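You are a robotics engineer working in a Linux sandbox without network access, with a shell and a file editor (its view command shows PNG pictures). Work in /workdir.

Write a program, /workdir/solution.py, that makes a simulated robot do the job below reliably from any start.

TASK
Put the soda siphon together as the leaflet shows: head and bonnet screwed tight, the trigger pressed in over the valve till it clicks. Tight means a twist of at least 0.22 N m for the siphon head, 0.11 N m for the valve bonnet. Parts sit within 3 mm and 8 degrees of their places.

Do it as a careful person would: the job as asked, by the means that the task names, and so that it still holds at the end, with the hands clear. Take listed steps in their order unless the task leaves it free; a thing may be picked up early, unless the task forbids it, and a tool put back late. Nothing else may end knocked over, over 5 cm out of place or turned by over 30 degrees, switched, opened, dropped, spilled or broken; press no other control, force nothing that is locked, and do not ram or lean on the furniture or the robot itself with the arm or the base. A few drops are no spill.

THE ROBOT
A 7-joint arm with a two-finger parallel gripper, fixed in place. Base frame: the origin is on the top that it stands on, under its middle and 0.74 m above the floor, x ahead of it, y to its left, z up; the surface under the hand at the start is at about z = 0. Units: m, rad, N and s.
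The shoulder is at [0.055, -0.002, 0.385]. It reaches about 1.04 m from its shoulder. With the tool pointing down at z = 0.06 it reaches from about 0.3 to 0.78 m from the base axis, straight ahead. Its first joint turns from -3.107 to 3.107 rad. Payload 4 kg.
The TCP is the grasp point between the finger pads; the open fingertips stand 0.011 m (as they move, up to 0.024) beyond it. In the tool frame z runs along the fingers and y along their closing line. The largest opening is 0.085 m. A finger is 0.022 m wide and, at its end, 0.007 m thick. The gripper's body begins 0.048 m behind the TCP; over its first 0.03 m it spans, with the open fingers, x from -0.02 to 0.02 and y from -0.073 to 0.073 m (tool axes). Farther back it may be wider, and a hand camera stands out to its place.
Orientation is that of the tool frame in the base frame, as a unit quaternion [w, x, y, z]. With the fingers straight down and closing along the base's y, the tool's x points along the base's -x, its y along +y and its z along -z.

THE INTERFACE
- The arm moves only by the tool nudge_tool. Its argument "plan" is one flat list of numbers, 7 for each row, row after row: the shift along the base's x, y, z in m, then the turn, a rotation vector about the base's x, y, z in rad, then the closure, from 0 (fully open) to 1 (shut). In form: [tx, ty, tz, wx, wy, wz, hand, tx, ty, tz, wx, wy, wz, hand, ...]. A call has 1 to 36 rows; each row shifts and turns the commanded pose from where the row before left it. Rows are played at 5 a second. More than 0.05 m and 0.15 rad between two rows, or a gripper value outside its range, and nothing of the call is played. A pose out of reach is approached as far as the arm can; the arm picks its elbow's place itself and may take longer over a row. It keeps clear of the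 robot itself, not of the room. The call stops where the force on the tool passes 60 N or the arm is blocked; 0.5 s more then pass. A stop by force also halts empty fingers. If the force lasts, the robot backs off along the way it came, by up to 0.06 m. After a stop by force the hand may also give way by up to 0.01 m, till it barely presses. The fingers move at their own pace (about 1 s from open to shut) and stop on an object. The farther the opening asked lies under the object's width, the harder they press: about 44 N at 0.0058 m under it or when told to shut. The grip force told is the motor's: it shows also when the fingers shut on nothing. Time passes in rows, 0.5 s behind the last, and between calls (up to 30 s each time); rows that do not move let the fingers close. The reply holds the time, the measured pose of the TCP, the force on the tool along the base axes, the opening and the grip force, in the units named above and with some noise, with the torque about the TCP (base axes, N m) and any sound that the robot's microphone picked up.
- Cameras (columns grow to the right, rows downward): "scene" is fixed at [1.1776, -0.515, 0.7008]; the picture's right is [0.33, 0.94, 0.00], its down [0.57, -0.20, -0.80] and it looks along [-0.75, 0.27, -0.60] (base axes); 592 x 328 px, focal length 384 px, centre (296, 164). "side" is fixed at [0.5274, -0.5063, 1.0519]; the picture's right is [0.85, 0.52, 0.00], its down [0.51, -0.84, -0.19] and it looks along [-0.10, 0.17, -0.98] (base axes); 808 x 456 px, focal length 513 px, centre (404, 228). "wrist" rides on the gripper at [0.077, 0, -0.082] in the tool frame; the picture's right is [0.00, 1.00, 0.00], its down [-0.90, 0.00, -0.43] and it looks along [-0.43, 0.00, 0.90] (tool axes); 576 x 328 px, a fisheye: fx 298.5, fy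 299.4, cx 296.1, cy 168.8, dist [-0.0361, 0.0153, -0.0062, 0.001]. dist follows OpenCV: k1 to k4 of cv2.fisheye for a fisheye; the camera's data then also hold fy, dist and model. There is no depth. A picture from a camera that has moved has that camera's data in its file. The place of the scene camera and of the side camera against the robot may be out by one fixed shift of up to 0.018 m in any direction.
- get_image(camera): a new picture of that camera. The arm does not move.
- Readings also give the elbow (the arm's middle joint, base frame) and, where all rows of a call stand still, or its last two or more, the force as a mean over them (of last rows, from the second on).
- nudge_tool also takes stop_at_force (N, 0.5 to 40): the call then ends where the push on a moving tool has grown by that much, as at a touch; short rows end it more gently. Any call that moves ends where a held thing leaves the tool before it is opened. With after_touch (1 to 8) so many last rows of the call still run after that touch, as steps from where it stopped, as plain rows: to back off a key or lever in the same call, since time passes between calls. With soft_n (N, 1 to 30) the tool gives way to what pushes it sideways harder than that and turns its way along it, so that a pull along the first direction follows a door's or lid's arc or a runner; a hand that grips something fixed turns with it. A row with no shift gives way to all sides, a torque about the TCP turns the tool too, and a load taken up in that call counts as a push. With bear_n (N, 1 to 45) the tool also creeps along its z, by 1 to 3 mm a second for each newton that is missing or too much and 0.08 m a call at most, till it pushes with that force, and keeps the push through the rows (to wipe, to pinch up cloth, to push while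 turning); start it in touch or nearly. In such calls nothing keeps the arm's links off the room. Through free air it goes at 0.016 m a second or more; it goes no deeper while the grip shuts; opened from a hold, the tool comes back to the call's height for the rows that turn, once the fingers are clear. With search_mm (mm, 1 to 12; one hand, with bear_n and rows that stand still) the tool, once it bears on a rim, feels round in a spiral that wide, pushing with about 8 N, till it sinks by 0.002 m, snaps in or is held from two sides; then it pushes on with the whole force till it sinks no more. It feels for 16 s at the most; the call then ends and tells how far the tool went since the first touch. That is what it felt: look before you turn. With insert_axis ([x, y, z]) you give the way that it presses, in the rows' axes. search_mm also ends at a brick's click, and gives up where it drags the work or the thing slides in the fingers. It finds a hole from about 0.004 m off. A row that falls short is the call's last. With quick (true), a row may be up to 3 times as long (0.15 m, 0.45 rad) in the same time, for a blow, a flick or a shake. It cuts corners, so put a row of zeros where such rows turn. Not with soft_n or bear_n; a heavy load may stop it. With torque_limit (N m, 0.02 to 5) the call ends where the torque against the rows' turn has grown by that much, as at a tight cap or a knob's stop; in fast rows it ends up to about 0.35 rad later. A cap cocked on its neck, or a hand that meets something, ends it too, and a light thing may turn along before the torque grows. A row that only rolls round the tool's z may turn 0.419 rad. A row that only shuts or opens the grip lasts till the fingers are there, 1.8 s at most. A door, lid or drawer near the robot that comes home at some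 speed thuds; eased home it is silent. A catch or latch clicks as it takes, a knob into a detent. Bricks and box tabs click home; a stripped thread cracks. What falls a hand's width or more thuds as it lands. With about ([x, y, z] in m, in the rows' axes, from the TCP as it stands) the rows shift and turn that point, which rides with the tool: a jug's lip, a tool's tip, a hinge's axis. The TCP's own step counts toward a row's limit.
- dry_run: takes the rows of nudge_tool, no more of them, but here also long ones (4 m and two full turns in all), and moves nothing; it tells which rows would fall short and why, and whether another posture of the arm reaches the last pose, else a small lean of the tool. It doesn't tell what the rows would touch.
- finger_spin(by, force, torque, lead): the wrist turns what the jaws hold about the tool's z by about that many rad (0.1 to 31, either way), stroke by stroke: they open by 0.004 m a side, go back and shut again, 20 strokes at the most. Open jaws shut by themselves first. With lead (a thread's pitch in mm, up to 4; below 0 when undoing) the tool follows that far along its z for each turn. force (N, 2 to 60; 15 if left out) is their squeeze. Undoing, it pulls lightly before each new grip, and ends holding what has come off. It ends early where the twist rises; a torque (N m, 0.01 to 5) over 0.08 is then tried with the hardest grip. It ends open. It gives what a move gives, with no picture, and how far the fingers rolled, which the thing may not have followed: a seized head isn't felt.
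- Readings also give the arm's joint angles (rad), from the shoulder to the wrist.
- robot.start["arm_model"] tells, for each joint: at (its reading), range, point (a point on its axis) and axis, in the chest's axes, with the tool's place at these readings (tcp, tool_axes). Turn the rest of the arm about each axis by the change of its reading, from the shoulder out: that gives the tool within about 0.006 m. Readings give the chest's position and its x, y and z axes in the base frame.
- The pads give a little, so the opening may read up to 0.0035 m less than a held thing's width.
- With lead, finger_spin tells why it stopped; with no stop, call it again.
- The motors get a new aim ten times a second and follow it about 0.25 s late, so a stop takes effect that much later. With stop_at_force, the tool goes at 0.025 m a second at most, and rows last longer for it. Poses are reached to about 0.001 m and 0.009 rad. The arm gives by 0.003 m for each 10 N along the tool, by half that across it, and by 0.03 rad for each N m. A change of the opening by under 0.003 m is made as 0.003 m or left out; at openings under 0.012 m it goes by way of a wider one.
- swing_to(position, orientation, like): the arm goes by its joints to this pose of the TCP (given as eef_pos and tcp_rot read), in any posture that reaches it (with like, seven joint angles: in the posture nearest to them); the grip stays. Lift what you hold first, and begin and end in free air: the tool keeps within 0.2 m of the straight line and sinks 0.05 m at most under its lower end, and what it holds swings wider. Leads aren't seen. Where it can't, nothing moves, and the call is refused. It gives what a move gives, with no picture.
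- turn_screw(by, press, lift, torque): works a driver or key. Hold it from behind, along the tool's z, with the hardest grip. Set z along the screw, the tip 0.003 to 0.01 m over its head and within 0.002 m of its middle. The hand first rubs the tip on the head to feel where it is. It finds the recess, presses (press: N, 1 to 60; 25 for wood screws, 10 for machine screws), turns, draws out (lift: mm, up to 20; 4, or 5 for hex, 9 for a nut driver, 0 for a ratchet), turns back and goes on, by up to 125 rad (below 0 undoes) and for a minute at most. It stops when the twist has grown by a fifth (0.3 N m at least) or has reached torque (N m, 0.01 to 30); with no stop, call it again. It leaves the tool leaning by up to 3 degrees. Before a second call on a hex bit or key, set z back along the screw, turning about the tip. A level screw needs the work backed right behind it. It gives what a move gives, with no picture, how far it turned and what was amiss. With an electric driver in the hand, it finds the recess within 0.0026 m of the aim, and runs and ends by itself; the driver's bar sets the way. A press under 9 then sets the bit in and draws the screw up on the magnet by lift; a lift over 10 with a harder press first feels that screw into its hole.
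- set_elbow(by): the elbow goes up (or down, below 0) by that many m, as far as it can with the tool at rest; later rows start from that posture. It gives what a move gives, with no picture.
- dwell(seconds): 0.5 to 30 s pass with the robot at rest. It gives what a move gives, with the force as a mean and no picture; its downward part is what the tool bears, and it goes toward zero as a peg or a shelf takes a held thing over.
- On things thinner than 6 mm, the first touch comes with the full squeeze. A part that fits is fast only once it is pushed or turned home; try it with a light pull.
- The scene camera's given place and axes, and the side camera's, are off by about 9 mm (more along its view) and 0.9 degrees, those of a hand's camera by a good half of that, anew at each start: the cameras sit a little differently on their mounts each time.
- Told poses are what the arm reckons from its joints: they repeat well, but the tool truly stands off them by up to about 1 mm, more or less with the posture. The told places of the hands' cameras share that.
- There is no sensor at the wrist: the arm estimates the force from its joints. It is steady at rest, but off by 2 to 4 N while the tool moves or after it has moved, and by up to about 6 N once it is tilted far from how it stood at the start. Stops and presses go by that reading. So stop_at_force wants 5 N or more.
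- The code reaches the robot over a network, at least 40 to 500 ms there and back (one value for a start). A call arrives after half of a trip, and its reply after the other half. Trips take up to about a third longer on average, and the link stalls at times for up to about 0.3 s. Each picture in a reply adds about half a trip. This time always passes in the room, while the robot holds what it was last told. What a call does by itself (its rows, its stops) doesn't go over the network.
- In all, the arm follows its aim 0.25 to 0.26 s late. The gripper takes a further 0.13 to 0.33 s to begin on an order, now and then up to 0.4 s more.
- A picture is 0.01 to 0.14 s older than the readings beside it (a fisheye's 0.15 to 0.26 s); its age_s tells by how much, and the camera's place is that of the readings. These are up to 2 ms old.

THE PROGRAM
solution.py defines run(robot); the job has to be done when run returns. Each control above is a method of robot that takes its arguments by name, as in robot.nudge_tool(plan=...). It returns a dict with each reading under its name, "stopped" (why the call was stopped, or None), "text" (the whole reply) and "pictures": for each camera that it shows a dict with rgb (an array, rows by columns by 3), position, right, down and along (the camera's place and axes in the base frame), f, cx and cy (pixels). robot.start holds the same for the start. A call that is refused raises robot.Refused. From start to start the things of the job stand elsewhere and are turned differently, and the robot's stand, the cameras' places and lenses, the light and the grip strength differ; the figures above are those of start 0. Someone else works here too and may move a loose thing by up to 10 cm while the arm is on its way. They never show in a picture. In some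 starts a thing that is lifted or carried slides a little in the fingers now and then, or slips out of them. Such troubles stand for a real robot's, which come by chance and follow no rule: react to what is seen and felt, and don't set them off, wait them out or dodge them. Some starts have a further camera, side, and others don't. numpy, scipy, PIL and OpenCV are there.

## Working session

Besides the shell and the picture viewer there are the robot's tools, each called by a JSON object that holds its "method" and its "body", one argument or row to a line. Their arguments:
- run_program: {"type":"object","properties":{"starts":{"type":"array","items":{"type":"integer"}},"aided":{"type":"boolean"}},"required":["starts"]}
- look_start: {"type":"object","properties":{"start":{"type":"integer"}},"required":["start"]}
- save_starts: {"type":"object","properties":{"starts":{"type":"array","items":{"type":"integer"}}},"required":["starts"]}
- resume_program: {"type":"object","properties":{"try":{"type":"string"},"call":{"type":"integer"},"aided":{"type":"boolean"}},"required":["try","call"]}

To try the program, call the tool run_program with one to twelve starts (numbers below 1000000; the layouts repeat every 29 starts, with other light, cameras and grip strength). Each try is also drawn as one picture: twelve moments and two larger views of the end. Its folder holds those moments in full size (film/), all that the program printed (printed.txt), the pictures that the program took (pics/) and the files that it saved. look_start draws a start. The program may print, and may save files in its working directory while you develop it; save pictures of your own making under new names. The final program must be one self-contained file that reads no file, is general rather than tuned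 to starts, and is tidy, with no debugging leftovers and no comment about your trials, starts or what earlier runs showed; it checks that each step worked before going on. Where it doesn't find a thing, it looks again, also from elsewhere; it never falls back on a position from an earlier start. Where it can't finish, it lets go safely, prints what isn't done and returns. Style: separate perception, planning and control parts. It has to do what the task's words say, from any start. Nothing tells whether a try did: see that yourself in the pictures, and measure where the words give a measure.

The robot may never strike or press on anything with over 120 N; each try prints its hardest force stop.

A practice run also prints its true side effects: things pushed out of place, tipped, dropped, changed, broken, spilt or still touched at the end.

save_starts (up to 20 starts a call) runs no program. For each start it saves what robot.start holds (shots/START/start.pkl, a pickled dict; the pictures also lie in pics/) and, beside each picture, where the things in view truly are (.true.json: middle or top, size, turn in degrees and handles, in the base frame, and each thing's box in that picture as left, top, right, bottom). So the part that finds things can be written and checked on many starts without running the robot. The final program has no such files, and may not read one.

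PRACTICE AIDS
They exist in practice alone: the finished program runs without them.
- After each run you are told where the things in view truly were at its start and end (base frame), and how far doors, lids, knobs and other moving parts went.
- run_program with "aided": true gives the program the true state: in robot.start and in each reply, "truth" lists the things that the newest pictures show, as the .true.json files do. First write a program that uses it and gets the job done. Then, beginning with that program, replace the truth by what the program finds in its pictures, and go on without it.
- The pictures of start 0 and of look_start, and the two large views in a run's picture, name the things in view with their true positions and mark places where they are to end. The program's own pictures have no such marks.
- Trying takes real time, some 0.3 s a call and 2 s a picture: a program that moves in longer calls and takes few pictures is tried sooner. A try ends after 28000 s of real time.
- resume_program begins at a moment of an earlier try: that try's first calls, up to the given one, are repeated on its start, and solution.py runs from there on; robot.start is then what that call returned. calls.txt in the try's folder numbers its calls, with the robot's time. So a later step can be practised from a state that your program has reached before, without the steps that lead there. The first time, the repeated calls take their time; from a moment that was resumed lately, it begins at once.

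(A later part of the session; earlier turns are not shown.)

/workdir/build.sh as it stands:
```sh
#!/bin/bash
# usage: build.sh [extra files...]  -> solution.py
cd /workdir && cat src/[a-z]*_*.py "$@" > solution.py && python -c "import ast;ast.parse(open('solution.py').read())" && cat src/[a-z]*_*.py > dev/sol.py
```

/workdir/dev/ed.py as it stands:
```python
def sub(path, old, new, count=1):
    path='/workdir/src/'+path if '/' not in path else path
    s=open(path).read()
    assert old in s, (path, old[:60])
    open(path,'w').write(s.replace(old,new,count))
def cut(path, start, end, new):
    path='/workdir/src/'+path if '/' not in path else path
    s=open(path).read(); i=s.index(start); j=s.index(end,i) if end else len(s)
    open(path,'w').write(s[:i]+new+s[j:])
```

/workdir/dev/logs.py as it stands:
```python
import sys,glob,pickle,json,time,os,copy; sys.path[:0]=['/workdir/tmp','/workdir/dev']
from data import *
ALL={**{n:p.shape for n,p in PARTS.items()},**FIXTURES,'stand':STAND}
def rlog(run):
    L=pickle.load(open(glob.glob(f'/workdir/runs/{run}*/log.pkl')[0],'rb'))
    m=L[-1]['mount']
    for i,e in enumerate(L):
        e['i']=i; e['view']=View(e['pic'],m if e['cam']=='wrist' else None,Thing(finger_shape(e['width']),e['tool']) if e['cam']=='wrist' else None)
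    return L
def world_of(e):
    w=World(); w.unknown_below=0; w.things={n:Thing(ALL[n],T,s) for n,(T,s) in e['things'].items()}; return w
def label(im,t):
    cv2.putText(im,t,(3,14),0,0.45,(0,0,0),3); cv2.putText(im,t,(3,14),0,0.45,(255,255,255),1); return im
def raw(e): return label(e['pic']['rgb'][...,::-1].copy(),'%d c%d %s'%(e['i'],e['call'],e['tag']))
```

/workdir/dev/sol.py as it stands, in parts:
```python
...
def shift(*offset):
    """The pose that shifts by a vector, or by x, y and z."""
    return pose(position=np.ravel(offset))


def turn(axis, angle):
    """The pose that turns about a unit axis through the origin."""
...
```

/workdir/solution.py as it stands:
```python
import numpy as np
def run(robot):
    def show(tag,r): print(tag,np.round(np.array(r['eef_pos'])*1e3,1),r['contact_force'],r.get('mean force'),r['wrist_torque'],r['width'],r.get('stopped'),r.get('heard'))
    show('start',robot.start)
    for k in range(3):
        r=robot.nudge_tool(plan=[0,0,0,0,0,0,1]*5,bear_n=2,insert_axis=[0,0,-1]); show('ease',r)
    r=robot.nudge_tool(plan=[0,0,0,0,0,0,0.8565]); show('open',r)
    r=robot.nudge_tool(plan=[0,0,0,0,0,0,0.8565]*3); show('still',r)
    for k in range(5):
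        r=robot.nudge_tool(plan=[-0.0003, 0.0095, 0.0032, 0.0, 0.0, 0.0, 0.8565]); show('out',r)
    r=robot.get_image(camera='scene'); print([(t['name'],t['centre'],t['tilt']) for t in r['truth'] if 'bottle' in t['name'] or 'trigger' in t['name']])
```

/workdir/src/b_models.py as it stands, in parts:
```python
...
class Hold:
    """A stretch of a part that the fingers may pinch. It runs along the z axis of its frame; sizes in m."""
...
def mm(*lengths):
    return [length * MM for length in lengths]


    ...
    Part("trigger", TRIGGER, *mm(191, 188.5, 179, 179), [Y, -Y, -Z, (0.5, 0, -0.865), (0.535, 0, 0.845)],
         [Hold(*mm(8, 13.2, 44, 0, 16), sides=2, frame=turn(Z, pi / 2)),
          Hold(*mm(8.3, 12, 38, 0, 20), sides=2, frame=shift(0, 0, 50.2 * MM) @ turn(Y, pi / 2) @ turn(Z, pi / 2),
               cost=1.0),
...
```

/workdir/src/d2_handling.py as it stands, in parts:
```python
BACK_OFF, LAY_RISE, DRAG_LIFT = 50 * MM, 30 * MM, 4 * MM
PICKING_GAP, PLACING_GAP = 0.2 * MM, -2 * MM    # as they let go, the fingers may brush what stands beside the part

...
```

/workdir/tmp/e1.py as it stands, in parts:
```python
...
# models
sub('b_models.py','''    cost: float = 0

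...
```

```bash
cd /workdir && grep -n "trigger" runs/041_start90/trace.txt | cut -c1-220; grep -l "press_trigger" runs/*/trace.txt | wc -l;  grep -h "press_trigger" runs/*/trace.txt | cut -c1-200 | tail -30; cat tmp/v.py
```

```text
93:[300 774s] note trigger q1.32 n2 err[-1.4 -0.  -0.5] tilt 90/90 yaw -1/-1
94:[300 774s] locate trigger at [ 285.6 -142.     6.5]
95:[300 774s] transfer trigger a72 back4 up0 tilt18 g0.2 c3.3
98:[314 803s] held trigger moved [ 0.7 -0.   0.3] rot [-0.4  1.8  0.2] e0.68 err[-1.3 -0.7  0.3] tilt 2/0 yaw 1/1
100:[316 804s] held trigger moved [-0.1  0.2 -0. ] rot [0.  0.1 0. ] e0.69 err[-1.2 -0.6 -0.5] tilt 0/2 yaw 1/2
106:[327 831s] on_siphon trigger q-0.95 NONE
107:[332 851s] on_siphon trigger q-0.87 NONE
108:[332 851s] state_of trigger loose
109:[337 869s] note trigger q1.08 n2 err[711.3 203.6 -19.1] tilt 32/81 yaw 159/-1
110:[348 891s] note trigger q-1.00 n2 -
111:[348 891s] note trigger q-1.00 n1 -
112:[354 907s] note trigger q0.99 n2 err[-24.3   8.2  -4.1] tilt 150/81 yaw -47/-1
113:[360 924s] note trigger q0.38 n2 -
114:[360 924s] note trigger q0.68 n1 err[-16.8  -5.2 -19.1] tilt 32/81 yaw 94/-9
115:[365 937s] note trigger q0.88 n2 err[293.7  -6.4 -38.9] tilt 81/81 yaw 155/-9
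116:[376 963s] note trigger q-0.27 n2 -
117:[376 963s] note trigger q0.45 n1 -
118:[382 979s] note trigger q1.00 n2 err[ 719.1 -347.2  -14.6] tilt 180/81 yaw -17/-9
119:[388 990s] note trigger q-1.00 n2 -
120:[388 990s] note trigger q-1.00 n1 -
121:[394 1010s] note trigger q0.97 n2 err[ 343.9 -155.6  -18.8] tilt 146/81 yaw 162/-9
122:[403 1032s] note trigger q0.63 n2 err[ 303.9 -123.2  -38.7] tilt 96/81 yaw 150/-9
123:[403 1032s] note trigger q0.78 n1 err[ 320.  -126.3  -33.7] tilt 113/81 yaw 150/-9
124:[409 1052s] note trigger q0.55 n2 -
125:[414 1064s] note trigger q0.56 n2 err[540.1 175.  -35.5] tilt 90/81 yaw -52/-9
126:[421 1078s] note trigger q-1.00 n2 -
127:[421 1078s] note trigger q-1.00 n1 -
128:[426 1088s] note trigger q1.16 n2 err[ 791.  -501.9  -14.6] tilt 180/81 yaw 126/-9
129:[430 1098s] note trigger q1.38 n2 err[ 560.8 -141.8  -19.1] tilt 32/81 yaw -41/-9
130:[437 1114s] note trigger q-0.00 n2 -
131:[437 1114s] note trigger q-1.00 n1 -
132:[442 1125s] note trigger q1.22 n2 err[ 895.9 -462.5  -19.1] tilt 32/81 yaw 118/-9
134:[442 1125s] note trigger q-1.00 n0 -
135:[446 1135s] note trigger q1.39 n2 err[ 562.2 -143.5  -19.1] tilt 32/81 yaw -41/-9
136:[453 1147s] note trigger q-0.21 n2 -
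137:[453 1147s] note trigger q-1.00 n1 -
138:[458 1158s] note trigger q0.92 n2 err[180.8 -35.3 -16.1] tilt 150/81 yaw -7/-9
139:[467 1178s] note trigger q0.30 n2 -
140:[467 1178s] note trigger q0.98 n1 err[218.3 -52.5 -22.8] tilt 140/81 yaw 130/-9
141:[475 1194s] note trigger q0.09 n2 -
142:[475 1194s] note trigger q0.05 n1 -
143:[480 1202s] note trigger q1.32 n2 err[539.4 158.9 -19.1] tilt 32/81 yaw -42/-9
144:[487 1213s] note trigger q-1.00 n2 -
145:[487 1213s] note trigger q-1.00 n1 -
146:[492 1219s] note trigger q0.51 n2 -
147:[496 1229s] note trigger q0.95 n2 err[-289.8 -241.3  -31.2] tilt 115/81 yaw 18/-9
148:[506 1253s] note trigger q-1.00 n2 -
149:[506 1253s] note trigger q-1.00 n1 -
150:[514 1268s] note trigger q0.80 n2 err[192.5 -64.5  -7.1] tilt 32/81 yaw -105/-9
151:[518 1280s] note trigger q0.46 n2 -
152:[518 1280s] note trigger q0.67 n1 err[ 260.2 -174.5  -33.5] tilt 103/81 yaw 85/-9
153:[523 1293s] note trigger q0.86 n2 err[461.9 155.2 -19.1] tilt 32/81 yaw 158/-9
154:[532 1310s] note trigger q0.82 n2 err[410.9  27.2 -14.6] tilt 180/81 yaw -91/-9
155:[532 1310s] note trigger q0.82 n1 err[410.9  27.2 -14.6] tilt 180/81 yaw -91/-9
156:[538 1329s] note trigger q1.17 n2 err[-250.3 -512.7  -14.6] tilt 180/81 yaw 49/-9
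158:[548 1358s] note trigger q-1.00 n2 -
159:[548 1358s] note trigger q-1.00 n1 -
160:[555 1376s] note trigger q1.09 n2 err[ 175.9 -102.4  -20.6] tilt 46/81 yaw -152/-9
161:[564 1398s] note trigger q0.65 n2 err[ 267.3 -119.7  -35.5] tilt 90/81 yaw 90/-9
162:[564 1398s] note trigger q0.68 n1 err[ 266.9 -120.2  -35.5] tilt 90/81 yaw 90/-9
1
[11 945s]     press_trigger nudge stop_a=6 [479.3 274.6 258.7] F [-0.2, 1.7, 1.5] tz 0.04 w0.0 ['stopped in row 10: force']
[12 948s]     press_trigger nudge bear_n=12 [479.6 274.9 258.4] F [-1.8, 0.4, 12.9] tz 0.05 w0.0 []
[13 952s]     press_trigger nudge bear_n=25 [480.2 275.5 257.3] F [-2.8, -0.6, 23.3] tz 0.02 w0.0 ['heard: snap']
import sys; sys.path[:0]=['dev','tmp']
from logs import *
# usage: v.py RUN name:index ...   (overlay of the world's thing, or raw:index)
L=rlog(sys.argv[1]); ims=[]
for a in sys.argv[2:]:
    n,i=a.split(':'); e=L[int(i)] if i[0]!='c' else min(L,key=lambda e:abs(e['call']-int(i[1:])))
    if n=='raw': ims.append(raw(e)); continue
    w=world_of(e); t=w.things.get(n) or Thing(ALL[n],e['tool']@inverse(e['grip'][1]))
    ims.append(label(overlay(e['view'],[t],size=328,half=max(.025,1.2*t.shape.radius)),'%d c%d %s'%(e['i'],e['call'],e['tag'])))
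H=328; rows=[[]]
for im in ims:
    if sum(x.shape[1] for x in rows[-1])+im.shape[1]>1750: rows.append([])
    rows[-1].append(im)
W=max(sum(x.shape[1] for x in r) for r in rows)
cv2.imwrite('tmp/m1.png',np.vstack([np.hstack(r+[np.zeros((H,W-sum(x.shape[1] for x in r),3),np.uint8)]) for r in rows]))
```

```bash
cd /workdir && ./build.sh && python tmp/v.py 041_start90 raw:c316 trigger:c316 bonnet:c316 raw:c304
```

```text
(no output)
```

View /workdir/tmp/m1.png

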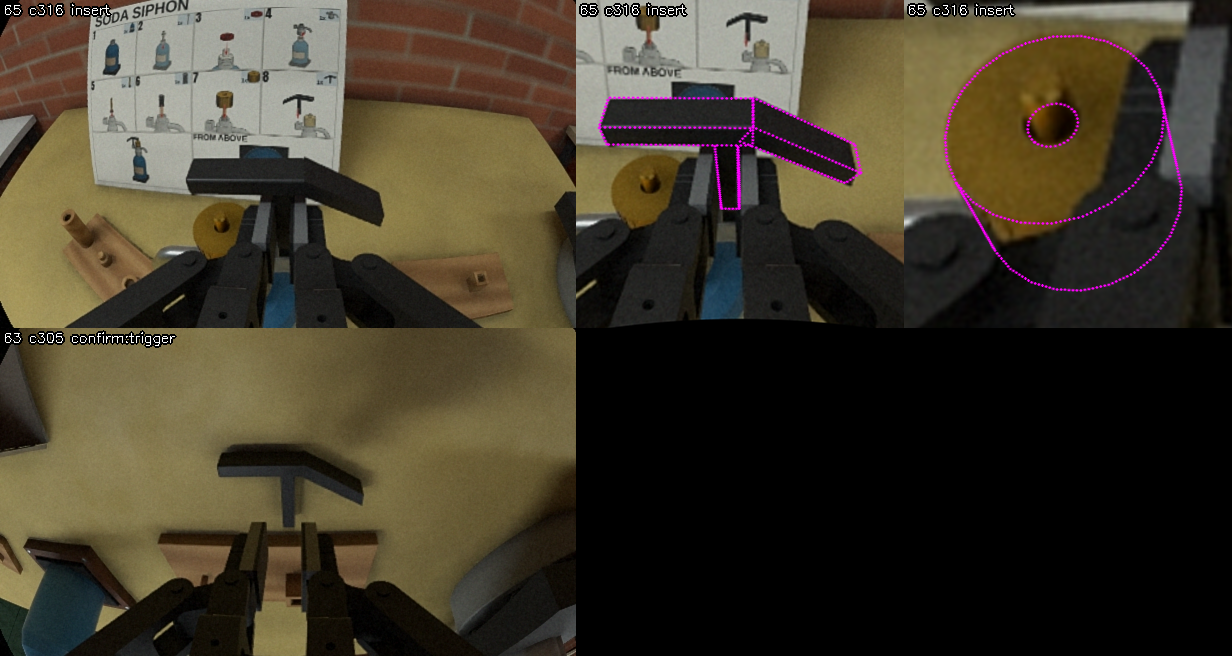

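```bash
cd /workdir && cat tmp/pp.sh tmp/p4.py; cat src/d1_planning.py
```

```text
#!/bin/bash
# usage: pp.sh SCRIPT OUT [args]
export OMP_NUM_THREADS=1; cd /workdir; s=$1; o=$2; shift; shift
A=033_start23,033_start27,033_start29,033_start32,033_start34,035_start30,035_start31,035_start37,035_start38,035_start40,035_start41,038_start46
B=035_start42,035_start43,038_start47,038_start49,038_start50,038_start51,038_start52,038_start53,038_start54,038_start55,038_start56,038_start57,038_start58
(python $s $A "$@" > tmp/a.txt 2>&1 & python $s $B "$@" > tmp/b.txt 2>&1; wait); cat tmp/a.txt tmp/b.txt > $o
# chains of moves from the logged poses ("as") and from random dropped poses
import sys; sys.path[:0]=['dev','tmp']
from jobof import *
from p2 import sample
for run in sys.argv[1].split(','):
    L=rlog(run)
    for k,n in enumerate(PARTS):
        E=[e for e in L if e['tag']=='confirm:'+n]
        if not E or (sys.argv[2]!='all' and n not in sys.argv[2].split(',')): continue
        for mode in sys.argv[3].split(','):
            j=job_of(run,E[0]['call']-1,n,L); w=j.world; p=PARTS[n]; by='-'
            if mode!='as':
                rng=np.random.default_rng([int(run[-2:]),k,len(mode)])
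                for _ in range(20):
                    src,by=sample(w,p,j.lookout.bench,rng,mode.rstrip('_'))
                    if src is not None and w.table.depth(src[:3,3])>.02: break
                else: continue
                w.things[n]=Thing(p.shape,src,.003)
            up=w.things[n].pose[2,:3].round(1); r=hypot(*w.things[n].middle[:2]); out=chain(j,n,5,False)
            print(run,n,mode,by.replace(' ','_'),'steps',len(out) if out[-1]!='NONE' else 'NONE','r%.2f'%r,up,' | '.join(o.split(' ->')[0]+' '+o.split()[-1] for o in out),flush=True)


# ----------------------------------------------------------------------------------------------
# Planning
# ----------------------------------------------------------------------------------------------

class Kinematics:
    """The arm's joints: forward from the robot's own model, inverse from a plain 7-joint arm."""

    SHOULDER = np.array([0.06, 0.0, 0.385])
    UPPER_ARM, FOREARM, HAND = 0.4208, 0.3143, 0.3095
    SWIVELS = (0.0, 0.35, -0.35, 0.7, -0.7)
    SPARE = np.array([0.15, 0.15, 0.15, 0.07, 0.15, 0.12, 0.15])

    def __init__(self, start):
        model = start["arm_model"]
        chest = pose(np.transpose(start["chest axes"]), start["chest position"])
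        self.zero, self.limits = np.array(model["at"]), np.array(model["range"])
        self.points = apply(chest, model["point"])
        self.axes = unit(np.array(model["axis"]) @ chest[:3, :3].T)
        self.tool = chest @ pose(np.transpose(model["tool_axes"]), model["tcp"])

    def forward(self, q):
        """The tool's pose, and a point on each joint's axis and that axis."""
        T, points, axes = np.eye(4), np.empty((7, 3)), np.empty((7, 3))
        for i, (point, axis) in enumerate(zip(self.points, self.axes)):
            points[i], axes[i] = apply(T, point), T[:3, :3] @ axis
            joint = turn(axis, q[i] - self.zero[i])
            joint[:3, 3] = point - joint[:3, :3] @ point
            T = T @ joint
        return T @ self.tool, points, axes

    def solve(self, T, q):
        """The joints near q that bring the tool to a pose, or as near to it as they can."""
        low, high = self.limits[:, 0] + self.SPARE / 2, self.limits[:, 1] - self.SPARE / 2
        low[3] = 0.3
        for _ in range(25):
            now, points, axes = self.forward(q)
            error = np.r_[T[:3, 3] - now[:3, 3], 0.3 * rotvec_between(now, T)]
            if np.abs(error).max() < 0.5 * MM:
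                break
            J = np.vstack([np.cross(axes, now[:3, 3] - points).T, 0.3 * axes.T])
            step = J.T @ np.linalg.solve(J @ J.T + 4e-4 * np.eye(6), error)
            q = np.clip(q + step * min(1, 0.3 / np.abs(step).max()), low, high)
        return q

    def wrist(self, T):
        """Where each of these tool poses needs the wrist, seen from the shoulder."""
        return T[..., :3, 3] - self.HAND * T[..., :3, 2] - self.SHOULDER

    def in_reach(self, T):
        wrist = self.wrist(T)
        span = np.linalg.norm(wrist, axis=-1)
        return (span > 0.266) & (span < 0.722) & (np.hypot(wrist[..., 0], wrist[..., 1]) > 0.13)

    def postures(self, T):
        """Elbow-up joint angles for a tool pose, by the elbow's swivel and the wrist's flip."""
        if not self.in_reach(T):
            return {}
        wrist = self.wrist(T)
        span = np.linalg.norm(wrist)
        line = wrist / span
        up = unit(Z - line[2] * line)
        along = (self.UPPER_ARM ** 2 - self.FOREARM ** 2 + span ** 2) / (2 * span)
        found = {}
        for swivel in self.SWIVELS:
            elbow = along * line + sqrt(self.UPPER_ARM ** 2 - along ** 2) * apply(turn(line, swivel), up)
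            q1, q2 = atan2(elbow[1], elbow[0]), acos(elbow[2] / self.UPPER_ARM)
            upper = turn(Z, q1) @ turn(Y, q2)
            forearm = (wrist - elbow) @ upper[:3, :3]
            q3, q4 = -atan2(forearm[1], forearm[0]), acos(np.clip(forearm[2] / self.FOREARM, -1, 1))
            W = (upper @ turn(Z, -q3) @ turn(Y, q4)).T @ T @ turn(Z, pi)
            q5, q6, q7 = -atan2(W[1, 2], W[0, 2]), acos(np.clip(W[2, 2], -1, 1)), -atan2(W[2, 1], -W[2, 0])
            for flip, hand in enumerate([(q5, q6, q7), (wrap(q5 + pi), -q6, wrap(q7 + pi))]):
                q = np.array([q1, q2, q3, q4, *hand])
                if abs(q3) < 1.6 and np.all(np.minimum(q - self.limits[:, 0], self.limits[:, 1] - q) > self.SPARE):
                    found[swivel, flip] = q
        return found

    @staticmethod
    def strain(q):
        """How awkward a posture is: elbow swung out, forearm rolled, arm straight or folded, wrist straight."""
        return 0.5 * abs(q[2]) + 0.25 * abs(q[4]) + 2 * max(0, 0.6 - q[3], q[3] - 2.3) + 3 * max(0, 0.35 - abs(q[5]))


def box_gap(points, middles, halves, enough):
    """The least gap, up to enough, between some points and some boxes; negative where a point is inside."""
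    x, y, z = points.T
    for (mx, my, mz), (hx, hy, hz) in zip(middles, halves):
        dx, dy, dz = np.abs(x - mx) - hx, np.abs(y - my) - hy, np.abs(z - mz) - hz
        widest = np.maximum(np.maximum(dx, dy), dz)
        least = widest.min()
        if 0 < least < enough:
            near = widest < enough
            least = sqrt((np.maximum([dx[near], dy[near], dz[near]], 0) ** 2).sum(axis=0).min())
        enough = min(enough, least)
    return enough


def lowest_point(tools, narrow, wide=None, margin=6 * MM):
    """The height of the hand's lowest point, for each of some tool poses, with a margin under all but the fingers."""
    middles, halves = hand_boxes(narrow, wide or narrow)
    heights = tools[..., 2, 3, None] + tools[..., 2, :3] @ middles.T - np.abs(tools[..., 2, :3]) @ halves.T
    heights[..., -len(HAND_BODY):] -= margin
    return heights.min(axis=-1)


class World:
    """What is known to stand where."""

    def __init__(self):
        self.things = {"stand": Thing(STAND, np.eye(4), 8 * MM)}
        self.doubtful = []      # names and things that the arm keeps clear of while a part is sought
        self.table, self.wall = Table(), None
        self.unknown_below = 0.3

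    def forget(self, name):
        """Takes out a part that is no longer seen, though it may still be there."""
        if name in self.things:
            self.doubtful.append((name, self.things.pop(name)))

    def box_clearance(self, T, middles, halves, skip=(), enough=0.06):
        """The least gap between some boxes, given in the frame T, and the things and the wall."""
        back, least = inverse(T), enough
        extent = np.linalg.norm(np.abs(middles) + halves, axis=1).max() + enough
        for name, thing in [*self.things.items(), *self.doubtful]:
            if name in skip or np.linalg.norm(thing.middle - T[:3, 3]) > thing.shape.radius + extent:
                continue
            local = back @ thing.pose
            rough = np.linalg.norm(np.maximum(np.abs(apply(local, thing.shape.middle) - middles) - halves, 0), axis=1)
            near = rough - thing.shape.radius - thing.slack < least
            if near.any():
                points = apply(local, thing.shape.points)
                least = box_gap(points, middles[near], halves[near], least + thing.slack) - thing.slack
        if self.wall is not None:
            normal, offset = self.wall
            least = min(least, offset - (apply(T, middles) @ normal + halves @ np.abs(normal @ T[:3, :3])).max())
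        return least

    def hand_clearance(self, T, narrow, wide=None, skip=()):
        """The least gap round the hand at a tool pose."""
        return min(lowest_point(T, narrow, wide) - self.unknown_below,
                   self.box_clearance(T, *hand_boxes(narrow, wide or narrow), skip))

    def part_clearance(self, part, T):
        """The least gap round a part at a pose."""
        shape = part.shape
        return min(shape.lowest(T), self.box_clearance(T, shape.middle[None], shape.half[None], (part.name,)))

    def arm_clearance(self, joints):
        """The least gap round the forearm, from the points on the joints' axes."""
        elbow, wrist = joints[3], joints[5]
        forearm = pose(axes_along(wrist - elbow), (elbow + wrist) / 2)
        half = np.array([[0.05, 0.05, np.linalg.norm(wrist - elbow) / 2 + 0.05]])
        return min(wrist[2] - 0.07, self.box_clearance(forearm, np.zeros((1, 3)), half, skip=("stand",)))

    def room_at(self, spot, part):
        """How far, up to 0.1 m, anything but a part stands from a spot on the table."""
        return self.box_clearance(shift(*spot[:2], 0), np.zeros((1, 3)), np.array([[0, 0, 0.2]]), (part.name,), 0.1)

    def openness(self, spot, part):
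        """How good a spot is for a part: with room round it, away from the table's edge and well within reach."""
        stretch = abs(hypot(*spot[:2]) - 0.53)
        return (self.room_at(spot, part) + 0.5 * min(distance(spot[:2], self.things["bottle"].middle[:2]), 0.2)
                + 0.7 * min(self.table.depth(spot), 0.13) - 0.5 * stretch - 2 * max(0, stretch - 0.17))

    def blocks_view(self, eye, target, skip=()):
        return any(thing.hides(target[None], eye)[0] for name, thing in self.things.items() if name not in skip)


class Planner:
    """Finds postures, ways through free air and places to look from."""

    MARGIN, CRUISE = 15 * MM, 0.12
    JOINT_WEIGHTS = np.array([1, 1, 0.7, 0.7, 0.5, 0.5, 0.25])

    def __init__(self, kinematics, world):
        self.kinematics, self.world = kinematics, world
        self.random = np.random.default_rng(0)

    def effort(self, q, other):
        return float(np.abs(q - other) @ self.JOINT_WEIGHTS)

    def posture(self, poses, near):
        """Cost and joints of the best posture for the first pose from which the others are reached."""
        choices = [self.kinematics.postures(T) for T in poses]
        ranked = []
        for key, q in choices[0].items():
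            if all(key in other and np.abs(other[key] - q).max() < 1.0 for other in choices[1:]):
                strain = max(self.kinematics.strain(choice[key]) for choice in choices)
                ranked.append((strain + 0.2 * self.effort(q, near), key))
        for cost, key in sorted(ranked):
            if all(self.world.arm_clearance(self.kinematics.forward(choice[key])[1]) > self.MARGIN
                   for choice in (choices[0], choices[-1])):
                return cost, choices[0][key]
        return None

    def tool_clearance(self, T, width, grip):
        """The least gap round the hand and what it holds."""
        gap = self.world.hand_clearance(T, width)
        return min(gap, self.world.part_clearance(grip.part, T @ inverse(grip.tool))) if grip else gap

    def clearance(self, q, width, grip):
        T, joints, _ = self.kinematics.forward(q)
        return min(self.tool_clearance(T, width, grip), self.world.arm_clearance(joints))

    def is_free(self, a, b, width, grip, ends):
        """Whether the straight way between two postures keeps its margin; less will do near the ends."""
        reach = np.abs(b - a) @ [0.8, 0.8, 0.5, 0.6, 0.35, 0.35, 0.12] + 1e-9
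        t = 0.0
        while t <= 1:
            q = a + t * (b - a)
            gap = self.clearance(q, width, grip)
            if gap < min([self.MARGIN] + [room - 2 * MM + 0.03 * self.effort(q, end) for end, room in ends]):
                return False
            t += max(gap, 10 * MM) / reach
        return True

    def raised(self, q, height, aside=(0, 0)):
        """The posture that has the tool at a height, if it is lower."""
        T = self.kinematics.forward(q)[0]
        return self.kinematics.solve(shift(*aside, height - T[2, 3]) @ T, q) if height > T[2, 3] + 0.01 else q

    def halfway(self, a, b):
        """A posture between two others that has the tool on the straight line."""
        A, B, T = (self.kinematics.forward(q)[0] for q in (a, b, (a + b) / 2))
        return self.kinematics.solve(pose(T[:3, :3], (A + B)[:3, 3] / 2), (a + b) / 2)

    def exposure(self, way):
        """How far a way carries a part high up or near the table's edge, whence it could fall to the floor."""
        total = 0
        for a, b in zip(way, way[1:]):
            places = [self.kinematics.forward(a + t * (b - a))[0][:3, 3] for t in (0.15, 0.5, 0.85)]
            odds = [np.exp(-max(0, self.world.table.depth(place)) / (0.4 * abs(place[2]) + 0.02)) for place in places]
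            total += (np.mean(odds) + 0.05) * (self.effort(a, b) + 0.1)
        return total

    def ways(self, start, goal, carrying, detour):
        """Lists of postures from start to goal, the better ones first."""
        heights = [] if detour else np.arange(self.CRUISE, 0.6, 0.05)
        ups, downs = ([self.raised(q, height) for height in heights] for q in (start, goal))
        if carrying:
            ups, downs = ({id(q): q for q in postures}.values() for postures in (ups, downs))
            yield from sorted(([start, up, *via, down, goal] for up, down in itertools.product(ups, downs)
                               for via in ([], [self.halfway(up, down)])), key=self.exposure)
        else:
            yield from ([start, up, down, goal] for up, down in zip(ups, downs))
        for spread in (0.04, 0.07, 0.1, 0.13):
            yield from sorted((self.roundabout(start, goal, spread) for _ in range(50)), key=self.exposure)

    def roundabout(self, start, goal, spread):
        """A way that leaves the direct one at random, by about this much."""
        up, down = (self.raised(q, self.random.uniform(self.CRUISE, 0.45), self.random.normal(0, spread, 2))
                    for q in (start, goal))
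        via = (up + down) / 2 + self.random.normal(0, 3 * spread, 7) - [0, 2 * spread, 0, 0, 0, 0, 0]
        return [start, up, np.clip(via, *(self.kinematics.limits + [0.2, -0.2]).T), down, goal]

    def path(self, start, goal, width, grip, detour):
        """Free steps from start to goal, or None. Each is a tool pose and a posture, or no posture to go straight."""
        ends = [(q, self.clearance(q, width, grip)) for q in (start, goal)]

        @cache
        def steps(a, b, upright):
            a, b, forward = np.array(a), np.array(b), self.kinematics.forward
            if self.is_free(a, b, width, grip, ends):
                return [(forward(q)[0], q) for q in self.swings(a, b)]
            if upright and self.is_line_free(forward(a)[0], forward(b)[0], width, grip):
                return [(forward(b)[0], None)]
            return None

        for way in self.ways(start, goal, grip is not None, detour):
            legs = [(tuple(way[i]), tuple(way[i + 1]), i in (0, len(way) - 2)) for i in range(len(way) - 1)]
            if all(steps(*leg) is not None for leg in legs):
                return [step for leg in legs for step in steps(*leg)]
        return None

    def is_line_free(self, A, B, width, grip):
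        """Whether the hand may go straight from one pose to another."""
        poses = [shift(t * (B - A)[:3, 3]) @ turned(A, t * rotvec_between(A, B)) for t in np.linspace(0, 1, 30)]
        gaps = [self.tool_clearance(T, width, grip) for T in poses]
        least = min(self.MARGIN, gaps[0], gaps[-1]) - 2 * MM
        return self.kinematics.in_reach(np.array(poses)).all() and min(gaps) > least

    def swings(self, a, b):
        """The way from one posture to another, in nearly straight steps that end with the wrist bent."""
        if np.abs(b - a).max() < 0.005:
            return []
        line = np.array([self.kinematics.forward(a + t * (b - a))[0][:3, 3] for t in np.linspace(0, 1, 7)])
        straight = (segment_distance(line, line[0], line[-1]).max() < 0.05
                    and line[:, 2].min() > min(line[0, 2], line[-1, 2]) - 0.02)
        if straight and np.abs(b - a)[:6].max() < 1.2 and abs(b[6] - a[6]) < 2.6:
            return [b]
        halt = max((a + t * (b - a) for t in (0.5, 0.3, 0.7)), key=lambda q: min(abs(q[5]), 0.35))
        return self.swings(a, halt) + self.swings(halt, b)

    def viewpoints(self, target, gap, slants, near, width, others=(), skip=()):
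        """Tool poses and postures, best first, from which the hand camera sees a point above the fingers.

        Directions unlike the others (unit vectors from the point to earlier viewpoints) are preferred.
        """
        ranked = []
        for slant, azimuth, roll in itertools.product(slants, circle(12), circle(8)):
            toward_eye = sin(slant) * heading(azimuth) + cos(slant) * Z
            eye = target + gap * toward_eye
            camera = pose(axes_along(-toward_eye, heading(azimuth + pi / 2)), eye) @ turn(Z, roll) @ turn(X, -0.14)
            T = camera @ inverse(HAND_CAMERA)
            if T[2, 2] < -0.55 and self.kinematics.in_reach(T):
                alike = max([toward_eye @ other for other in others], default=0)
                cost = 1 + T[2, 2] + 12 * max(0, alike - 0.72) + 0.5 * abs(slant - slants[0])
                postures = self.kinematics.postures(T).values()
                moves = [self.kinematics.strain(q) + 0.3 * self.effort(q, near) for q in postures]
                if moves:
                    ranked.append((cost + min(moves), len(ranked), T, eye))
        for _, _, T, eye in sorted(ranked):
            if self.world.hand_clearance(T, width) > 2 * self.MARGIN and not self.world.blocks_view(eye, target, skip):
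                found = self.posture([T], near)
                if found:
                    yield T, found[1]
```

```bash
cd /workdir && sed -n '/^class Finder/,$p' src/c2_finding.py
```

```text
class Finder:
    """Finds the fixtures and the parts in views."""

    def __init__(self, world):
        self.world, self.table = world, world.table

    def clues(self, name, shape, views, on_siphon=False):
        others = {other: thing for other, thing in self.world.things.items() if other != name}
        grounds = list(others) if on_siphon else [board for board in BOARDS if board in others and name in PARTS]
        return Clues(shape, views, [others[other] for other in others if other not in grounds],
                     [others[ground] for ground in grounds])

    def fixture(self, name, views, places=None):
        """A fixture that stands on the table, and its quality."""
        shape = FIXTURES[name]
        clues = self.clues(name, shape, views)
        if places is None:
            places = [place for place in clues.blobs(shape.solids[0].colour, shape.solids[0].vertices[:, 2].mean())
                      if self.table.depth(place) > 0 and 0.1 < hypot(*place[:2]) < 1.1]
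        seeds = [[shift(*place[:2], 0) @ turn(Z, yaw) for yaw in ([0] if shape is BOTTLE else circle(8))]
                 for place in spaced(places, 0.5 * shape.radius)]
        poses = clues.shortlist(seeds, 2, clues.cover if shape is LEAFLET else clues.fill)
        poses += [turned(T, pi * Z) for T in poses if name in BOARDS]
        things = [clues.refine(T, FLAT * [4, 4, 0, 0, 0, 1]) for T in poses]
        return max(((thing, clues.quality(thing)) for thing in things), key=lambda pair: pair[1],
                   default=(None, -1))

    def tops(self, place, reach):
        """The heights of the tops within reach of a place."""
        heights = {0.0}
        for board in (self.world.things[name] for name in BOARDS if name in self.world.things):
            beyond = (np.abs(apply(inverse(board.pose), place)) - board.shape.half)[:2].max()
            if beyond < -reach:
                return {BOARD_TOP}
            if beyond < reach:
                heights.add(BOARD_TOP)
        return heights

    def may_lean(self, name, thing):
        """Whether something stands near enough for the thing to lean on it."""
        box = thing.pose @ shift(thing.shape.middle)
        return self.world.box_clearance(box, np.zeros((1, 3)), thing.shape.half[None], skip=(name,)) < 6 * MM

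    def part(self, part, views, near=None, radius=0.15, avoid=()):
        """A loose part, anywhere on the table or within a radius of a point, and its quality."""
        shape = part.shape
        clues = self.clues(part.name, shape, views)

        def allowed(place):
            return (self.table.depth(place) > -0.01 and (near is None or distance(place[:2], near[:2]) < radius)
                    and all(distance(place[:2], other[:2]) > 20 * MM for other in avoid)
                    and hypot(*place[:2]) > 0.17 and self.table.bare_share(place, 0.09) > 0.2)

        places = [place for place in clues.blobs(shape.solids[-1].colour, 15 * MM) if allowed(place)]
        poses = clues.shortlist([[shift(*place[:2], top) @ turn(Z, yaw) @ shape.resting(up)
                                  for top in self.tops(place, shape.radius) for up in part.rests
                                  for yaw in ([0] if part.is_round and abs(up[2]) == 1 else circle(12))]
                                 for place in spaced(places, 0.5 * shape.radius)], 5, clues.fill)
        things = [clues.refine(T, FLAT) for T in poses]
        if part.name in BOARD_SEATS and "tube board" in self.world.things:
            seat = self.world.things["tube board"].pose @ BOARD_SEATS[part.name]
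            things += [clues.refine(seat, FLAT)] if allowed(seat[:3, 3]) else []
        if things:
            likeliest = max(things, key=clues.quality)
            things[things.index(likeliest)] = clues.polish(likeliest)
        ranked = sorted(((clues.quality(thing), thing) for thing in things), key=lambda pair: -pair[0])
        known = [thing.pose for name, thing in self.world.things.items() if name == part.name]
        for _, thing in ranked[:3]:
            if self.may_lean(part.name, thing):
                nearby = [T for T in known if distance(apply(T, shape.middle), thing.middle) < 10 * MM]
                for T in (thing.pose, clues.climb([thing.pose], clues.fill, leaning=True)[0][0], *nearby):
                    leaning = clues.refine(clues.refine(T, LEANING).pose, LEANING)
                    if np.abs((leaning.pose - thing.pose)[2]) @ [*shape.half, 1] > 2 * MM:
                        ranked.append((clues.quality(leaning) - 0.05, leaning))
        quality, thing = max(ranked, key=lambda pair: pair[0], default=(-1, None))
        return self.right_way_round(thing, clues) if thing and shape is BONNET else thing, quality

    @staticmethod
    def right_way_round(thing, clues):
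        """A thing or its reverse, whichever has more of its mouths along edges of the views."""
        views = [clues.views[i] for i in clues.best_views(thing, 4)]
        return max(thing, replace(thing, pose=thing.shape.reversed(thing.pose)),
                   key=lambda one: sum((Edges(view, one, 1, clues.screens).weights - 0.4).sum() for view in views))

    @staticmethod
    def in_hand(part, expected, pads, view):
        """A held part, which may have slid along the pads or turned between them. The pads are a tool pose."""
        shape, clues, held = part.shape, Clues(part.shape, [view]), inverse(pads) @ expected

        def slides(poses):
            moves = inverse(pads) @ np.asarray(poses) @ inverse(held)
            return np.stack([moves[..., 0, 3] / (4 * MM), moves[..., 2, 3] / (4 * MM), moves[..., 0, 2] / 0.1], axis=-1)

        def merit(thing):
            """A part slides downward more readily than any other way."""
            slide, down = slides(thing.pose), -pads[2, :3:2]
            sunk = max(slide[:2] @ down, 0)
            oddness = hypot(sunk, 3.5 * distance(slide[:2], sunk * down), slide[2])
            return edge_match(thing, [view]) + 0.3 * clues.colour_match(thing) - 0.03 * oddness

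        grid = itertools.product(np.linspace(-8, 8, 13) * MM, np.linspace(-4, 8, 7) * MM, np.linspace(-0.21, 0.21, 7))
        poses = np.array([pads @ shift(x, 0, z) @ turn(Y, angle) @ held for x, z, angle in grid])
        steps, guesses = slides(poses), []
        for i in np.argsort(0.03 * np.linalg.norm(steps, axis=1) - outline_contrast(shape, expected, poses, view)):
            if len(guesses) < 8 and all(np.abs(steps[i] - steps[j]).max() > 0.6 for j in guesses):
                guesses.append(i)
        sight = pose(axes_along(apply(expected, shape.middle) - view.eye, pads[:3, 0]), pads[:3, 3])
        tight, loose = np.r_[mm(1, 0.3, 0.35), 0.015, 0.04, 0.015], np.r_[mm(2, 0.3, 2), 0.015, 0.06, 0.015]
        near = fit(Thing(shape, expected), [view], tight, (4, 3, 2, 1.5, 1, 1), frame=sight)
        far = max((fit(Thing(shape, T), [view], loose, (3, 2, 1.5, 1, 1), frame=pads)
                   for T in [expected, *poses[guesses]]), key=merit)
        return far if merit(far) > merit(near) + (0.02 if part.name in ("head", "bonnet", "trigger") else 0.2) else near

    def on_siphon(self, part, place, views, least):
        """A part at its place on the siphon, or resting over it. None if no fit has the least quality."""
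        clues = self.clues(part.name, part.shape, views, on_siphon=True)
        spread = np.array([1.5 * MM, 1.5 * MM, 3 * MM, 0.06, 0.06, 0 if part.is_round else 0.12])
        guesses = [shift(0, 0, height - place[2, 3]) @ place for height in {part.seat, part.release, part.entry}]
        if part.name == "head":
            cores = [fit(Thing(HEAD_CORE, T), views, spread, (3, 2, 2, 1.5, 1, 1), clues.screens) for T in guesses]
            things = [self.head_round(max(cores, key=lambda core: edge_match(core, views, clues.screens)), clues)]
        else:
            things = [clues.refine(T, spread) for T in guesses]
        best = max(things, key=clues.quality)
        if clues.quality(best) < SURE or tilt_of(best.pose) > radians(5):
            yaws = circle(1 if part.is_round else 8)
            cocked = self.cocked([T @ turn(Z, yaw) for T in (best.pose, *guesses) for yaw in yaws], clues)
            if part.name == "head":
                cocked = clues.refine(self.head_round(cocked, clues).pose, LEANING)
            best = cocked if clues.quality(cocked) > max(clues.quality(best) + 0.05, SURE) else best
        return best if clues.quality(best) > least else None

    @staticmethod
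    def cocked(guesses, clues):
        """The best fit among the poses that lean away from some guesses."""
        seeds = [turned(T, 0.55 * heading(azimuth)) for T in guesses for azimuth in circle(8)]
        poses = distinct(*clues.climb(seeds, clues.fill, leaning=True), clues.shape, 4)
        return max((clues.refine(clues.refine(T, LEANING).pose, LEANING) for T in [guesses[0], *poses]),
                   key=clues.quality)

    @staticmethod
    def head_round(core, clues):
        """The whole head, turned about its round core so that its spout and socket are where the views have them."""
        poses = np.array([core.pose @ turn(Z, yaw) for yaw in circle(60)])
        qualities = np.array([clues.quality(Thing(HEAD, T)) for T in poses])
        peaks = np.flatnonzero((qualities >= np.roll(qualities, 1)) & (qualities >= np.roll(qualities, -1)))
        spread = np.array([0.5 * MM, 0.5 * MM, 1 * MM, 0.02, 0.02, 0.3])
        heads = [fit(Thing(HEAD, poses[i]), clues.views, spread, (3, 2, 2, 1.5, 1, 1), clues.screens, poses[i])
                 for i in sorted(peaks, key=lambda i: -qualities[i])[:4]]
        return max(heads, key=lambda head: clues.quality(head) + 0.15 * head.pose[:3, 0] @ core.pose[:3, 0])

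    def in_valve(self, part, place, views):
        """The stem or the spring in the head, or None. Both are told by where the stem's brass rod shows."""
        def blueness(radius, low, high):
            """Along the near side of a stretch of the axis. The least of any view, as shiny brass may look grey."""
            least = np.inf
            for view in views:
                toward = unit((view.eye - place[:3, 3]) * [1, 1, 0])
                line = place[:3, 3] * [1, 1, 0] + radius * toward + np.linspace(low * Z, high * Z, 6)
                lines = line + np.multiply.outer(mm(-1, 0, 1), np.cross(Z, toward))[:, None]
                least = min(least, view.sample(view.hues, view.project(lines))[..., 1].mean(axis=1).min())
            return least

        mouth = PARTS["stem"].entry
        foot, tip = blueness(*mm(5.2, 202.5, 206)) < 0, blueness(*mm(3.2, 211, 220)) < -0.2
        heights = {("stem", True, True): part.seat, ("spring", False, True): part.seat, ("spring", False, False): mouth}
        height = heights.get((part.name, foot, tip))
        return height and Thing(part.shape, shift(0, 0, height - place[2, 3]) @ place)
```

```bash
cd /workdir && cat tmp/jobof.py && time tmp/pp.sh tmp/p4.py tmp/cov_old.txt trigger as,any,any_,any__ && awk '{print $3,$6}' tmp/cov_old.txt | sort | uniq -c
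```

```text
import sys; sys.path[:0]=['dev','tmp']
from logs import *
class Fake:
    class Refused(Exception): pass
def job_of(run,call,name,L=None):
    L=L or rlog(run); C,S=pickle.load(open(f'/workdir/runs/{run}/calls.pkl','rb')); e=[e for e in L if e['call']>call][0]
    r=Fake(); r.start=dict(S,pictures={}); j=Job(r); w=j.world; w.things=world_of(e).things; w.unknown_below=0; w.wall=e['wall']
    w.table.update([x['view'] for x in L[:14]],[w.things['leaflet']]); w.table.outline=e['outline']; j.lookout.bench=e['bench']
    j.arm.reading=[c for c in C if c['call']<=call][-1]['r']; names=list(PARTS); j.loose=[PARTS[n] for n in names[names.index(name):]]
    return j
def show(tr): return 'h%d a%.0f b%.0f u%.0f t%.0f/%.0f g%.1f c%.1f -> %s up %s yaw %.0f'%(tr.grip.part.holds.index(tr.grip.hold) if tr.grip.hold in tr.grip.part.holds else 9,np.degrees(tr.grip.style[0]),tr.grip.style[1]*1e3,tr.grip.style[2]*1e3 if len(tr.grip.style)>2 else 0,np.degrees(pi-tilt_of(tr.source@tr.grip.tool)),np.degrees(pi-tilt_of(tr.target@tr.grip.tool)),tr.grip.cost,tr.cost,(tr.target[:2,3]*1e3).round(),tr.target[2,:3].round(1),np.degrees(yaw_of(tr.target)))
def chain(j,name,most=5,verbose=True):
    p=PARTS[name]; out=[]
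    for k in range(most):
        t0=time.process_time()
        try: tr,put=j.next_move(p,j.world.things[name].pose)
        except Setback as s: out.append('NONE'); break
        out.append(('' if put is None else put.__name__+' ')+show(tr)+' %.0fs'%(time.process_time()-t0))
        if put is None: break
        j.world.things[name]=Thing(p.shape,tr.target,3*MM)
    if verbose: print('\n'.join(out))
    return out
if __name__=='__main__':
    chain(job_of(sys.argv[1],int(sys.argv[2]),sys.argv[3]),sys.argv[3],6)
     12 any 1
      7 any 2
      2 any 3
      7 any_ 1
      6 any_ 2
      7 any_ 3
      1 any_ 4
     11 any__ 1
      7 any__ 2
      3 any__ 3
     19 as 1
      2 as 2
real	2m50.232s
user	5m14.856s
sys	0m2.896s
```

```bash
cd /workdir && PYTHONPATH=dev python - <<'E'
from ed import *
sub('b_models.py',"""         [Hold(*mm(8, 13.2, 44, 0, 16), sides=2, frame=turn(Z, pi / 2)),
""","""         [Hold(*mm(8, 10, 44, 0, 20), sides=2, frame=shift(*mm(-6.85, 0, 51.4)) @ turn(Y, -2.119) @ turn(Z, pi / 2)),
""")
E
./build.sh && time tmp/pp.sh tmp/p4.py tmp/cov_new.txt trigger as,any,any_,any__ && awk '{print $3,$6}' tmp/cov_new.txt | sort | uniq -c; grep " as " tmp/cov_new.txt | cut -c1-200; grep " as " tmp/cov_old.txt | cut -c1-200
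```

```text
     10 any 1
      4 any 2
      6 any 3
      1 any 4
      7 any_ 1
      2 any_ 2
      9 any_ 3
      2 any_ 4
      1 any_ NONE
      9 any__ 1
      6 any__ 2
      5 any__ 3
      1 any__ 5
     17 as 1
      4 as 2
033_start23 trigger as - steps 2 r0.72 [0. 1. 0.] lay_down h0 a90 b0 u0 t0/0 g0.0 c3.9 12s | h0 a108 b4 u0 t18/81 g0.2 c2.2 1s
033_start27 trigger as - steps 1 r0.45 [0. 1. 0.] h0 a80 b4 u5 t10/95 g0.3 c5.1 7s
033_start29 trigger as - steps 1 r0.54 [0. 1. 0.] h0 a108 b4 u0 t18/81 g0.2 c2.8 0s
033_start32 trigger as - steps 1 r0.32 [0. 1. 0.] h0 a108 b4 u0 t18/81 g0.2 c2.6 0s
033_start34 trigger as - steps 1 r0.74 [-0.  1. -0.] h0 a100 b4 u0 t10/85 g0.2 c2.1 0s
035_start30 trigger as - steps 1 r0.80 [-0.   0.9  0.3] h0 a100 b4 u0 t17/85 g0.2 c2.3 0s
035_start31 trigger as - steps 1 r0.67 [0. 1. 0.] h0 a90 b2 u0 t0/90 g0.1 c2.2 0s
035_start37 trigger as - steps 1 r0.70 [0. 1. 0.] h0 a90 b2 u0 t0/90 g0.1 c2.0 0s
035_start38 trigger as - steps 1 r0.76 [0. 1. 0.] h0 a100 b4 u0 t10/85 g0.2 c2.5 0s
035_start40 trigger as - steps 1 r0.62 [0. 1. 0.] h0 a90 b2 u0 t0/90 g0.1 c1.8 0s
035_start41 trigger as - steps 1 r0.38 [0. 1. 0.] h0 a90 b2 u2 t0/90 g0.1 c2.7 0s
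035_start42 trigger as - steps 2 r0.80 [0. 1. 0.] lay_down h1 a100 b4 u0 t10/10 g1.2 c5.9 8s | h0 a100 b4 u0 t10/85 g0.2 c2.3 0s
035_start43 trigger as - steps 1 r0.79 [-0.   1.   0.1] h0 a108 b6 u2 t16/81 g1.1 c3.4 0s
038_start49 trigger as - steps 1 r0.34 [0. 1. 0.] h0 a108 b4 u0 t18/81 g0.2 c3.6 0s
038_start50 trigger as - steps 1 r0.75 [0.1 1.  0.1] h0 a108 b2 u5 t9/81 g0.2 c3.2 0s
038_start51 trigger as - steps 2 r0.79 [0. 1. 0.] lay_down h1 a72 b4 u0 t18/80 g1.2 c6.1 7s | h2 a80 b-4 u0 t22/10 g0.3 c1.1 0s
038_start52 trigger as - steps 1 r0.72 [0. 1. 0.] h0 a90 b2 u0 t0/90 g0.1 c2.0 0s
038_start53 trigger as - steps 1 r0.64 [0. 1. 0.] h0 a90 b2 u0 t0/90 g0.1 c2.0 0s
038_start55 trigger as - steps 1 r0.68 [0. 1. 0.] h0 a90 b2 u0 t0/90 g0.1 c1.8 0s
038_start57 trigger as - steps 2 r0.73 [0. 1. 0.] lay_down h1 a60 b2 u2 t30/74 g1.1 c6.5 10s | h2 a90 b-4 u0 t32/0 g0.3 c0.9 0s
038_start58 trigger as - steps 1 r0.54 [0. 1. 0.] h0 a108 b4 u0 t18/81 g0.2 c2.8 0s
033_start23 trigger as - steps 2 r0.72 [0. 1. 0.] lay_down h0 a90 b0 u0 t0/0 g0.0 c3.6 7s | h0 a72 b4 u2 t18/72 g0.3 c2.9 1s
033_start27 trigger as - steps 1 r0.45 [0. 1. 0.] h0 a80 b4 u0 t10/80 g0.2 c3.5 0s
033_start29 trigger as - steps 1 r0.54 [0. 1. 0.] h0 a80 b4 u0 t10/80 g0.2 c3.2 1s
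033_start32 trigger as - steps 1 r0.32 [0. 1. 0.] h0 a72 b4 u0 t18/72 g0.2 c3.2 0s
033_start34 trigger as - steps 1 r0.74 [-0.  1. -0.] h0 a80 b4 u0 t11/80 g0.2 c2.3 0s
035_start30 trigger as - steps 1 r0.80 [-0.   0.9  0.3] h0 a100 b6 u5 t29/100 g1.4 c4.5 0s
035_start31 trigger as - steps 1 r0.67 [0. 1. 0.] h0 a90 b2 u0 t0/90 g0.1 c2.4 0s
035_start37 trigger as - steps 1 r0.70 [0. 1. 0.] h0 a90 b2 u0 t0/90 g0.1 c2.4 0s
035_start38 trigger as - steps 1 r0.76 [0. 1. 0.] h0 a90 b2 u0 t0/90 g0.1 c2.5 0s
035_start40 trigger as - steps 1 r0.62 [0. 1. 0.] h0 a90 b2 u0 t0/90 g0.1 c2.6 0s
035_start41 trigger as - steps 1 r0.38 [0. 1. 0.] h0 a90 b4 u0 t0/90 g0.2 c3.2 0s
035_start42 trigger as - steps 1 r0.80 [0. 1. 0.] h0 a72 b4 u0 t18/72 g0.2 c2.5 0s
035_start43 trigger as - steps 1 r0.79 [-0.   1.   0.1] h0 a80 b4 u2 t5/80 g0.2 c3.3 0s
038_start49 trigger as - steps 2 r0.34 [0. 1. 0.] lay_down h0 a90 b0 u0 t0/0 g0.0 c5.1 6s | h0 a80 b4 u0 t10/80 g0.2 c2.8 1s
038_start50 trigger as - steps 1 r0.75 [0.1 1.  0.1] h0 a66 b4 u0 t20/66 g0.2 c2.3 0s
038_start51 trigger as - steps 1 r0.79 [0. 1. 0.] h0 a100 b4 u5 t10/100 g0.3 c3.0 0s
038_start52 trigger as - steps 1 r0.72 [0. 1. 0.] h0 a90 b4 u0 t0/90 g0.2 c2.3 0s
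038_start53 trigger as - steps 1 r0.64 [0. 1. 0.] h0 a80 b4 u0 t10/80 g0.2 c2.2 0s
038_start55 trigger as - steps 1 r0.68 [0. 1. 0.] h0 a80 b4 u0 t10/80 g0.2 c2.4 0s
038_start57 trigger as - steps 1 r0.73 [0. 1. 0.] h0 a90 b4 u0 t0/90 g0.2 c2.4 0s
038_start58 trigger as - steps 1 r0.54 [0. 1. 0.] h0 a80 b4 u0 t10/80 g0.2 c3.5 1s
real	5m21.230s
user	9m44.650s
sys	0m7.270s
```

```bash
cd /workdir && PYTHONPATH=dev python - <<'E'
from ed import *
sub('b_models.py',"""@ turn(Y, -2.119) @ turn(Z, pi / 2)),
""","""@ turn(Y, -2.119) @ turn(Z, pi / 2)),
          Hold(*mm(8, 13.2, 44, 0, 16), sides=2, frame=turn(Z, pi / 2), cost=0.5),
""")
E
./build.sh && time tmp/pp.sh tmp/p4.py tmp/cov_a.txt all as && awk '{print $2,$3,$6}' tmp/cov_a.txt | sort | uniq -c
sed -i 's/^PICKING_GAP, PLACING_GAP = 0.2 \* MM, -2 \* MM/PICKING_GAP, PLACING_GAP = 0.2 * MM, 0.2 * MM/' src/d2_handling.py
./build.sh && time tmp/pp.sh tmp/p4.py tmp/cov_b.txt all as && awk '{print $2,$3,$6}' tmp/cov_b.txt | sort | uniq -c
diff <(sed 's/ [0-9]*s\b//g' tmp/cov_a.txt) <(sed 's/ [0-9]*s\b//g' tmp/cov_b.txt) | cut -c1-200
```

```text
     21 bonnet as 1
     24 head as 1
     24 seal as 1
     21 spring as 1
     21 stem as 1
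     20 trigger as 1
      1 trigger as 2
     24 tube as 1
     21 bonnet as 1
     24 head as 1
     24 seal as 1
     21 spring as 1
     20 stem as 1
      1 stem as 2
     18 trigger as 1
      3 trigger as 2
     24 tube as 1
14c14
< 033_start27 trigger as - steps 1 r0.45 [0. 1. 0.] h1 a80 b4 u0 t10/80 g0.7 c4.0
---
> 033_start27 trigger as - steps 1 r0.45 [0. 1. 0.] h0 a80 b4 u5 t10/95 g0.3 c5.1
39c39
< 035_start30 stem as - steps 1 r0.31 [ 0.   1.  -0.1] h0 a100 b4 u0 t6/100 g0.5 c4.5
---
> 035_start30 stem as - steps 2 r0.31 [ 0.   1.  -0.1] lay_down h0 a100 b4 u0 t6/6 g0.5 c6.1 | h0 a90 b4 u0 t4/90 g0.2 c2.7
87c87
< 035_start42 trigger as - steps 1 r0.80 [0. 1. 0.] h1 a72 b4 u0 t18/72 g0.7 c3.0
---
> 035_start42 trigger as - steps 2 r0.80 [0. 1. 0.] lay_down h1 a80 b4 u0 t10/10 g0.7 c4.2 | h0 a100 b4 u0 t10/85 g0.2 c2.3
111c111
< 038_start50 trigger as - steps 1 r0.75 [0.1 1.  0.1] h1 a66 b4 u0 t20/66 g0.7 c2.8
---
> 038_start50 trigger as - steps 1 r0.75 [0.1 1.  0.1] h0 a108 b2 u5 t9/81 g0.2 c3.2
118c118
< 038_start51 trigger as - steps 1 r0.79 [0. 1. 0.] h1 a100 b4 u5 t10/100 g0.8 c3.5
---
> 038_start51 trigger as - steps 2 r0.79 [0. 1. 0.] lay_down h1 a100 b4 u5 t10/10 g0.8 c5.0 | h0 a100 b4 u0 t10/85 g0.2 c2.0
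real	1m11.970s
user	2m9.924s
sys	0m1.609s

real	1m16.577s
user	2m25.180s
sys	0m1.122s
```

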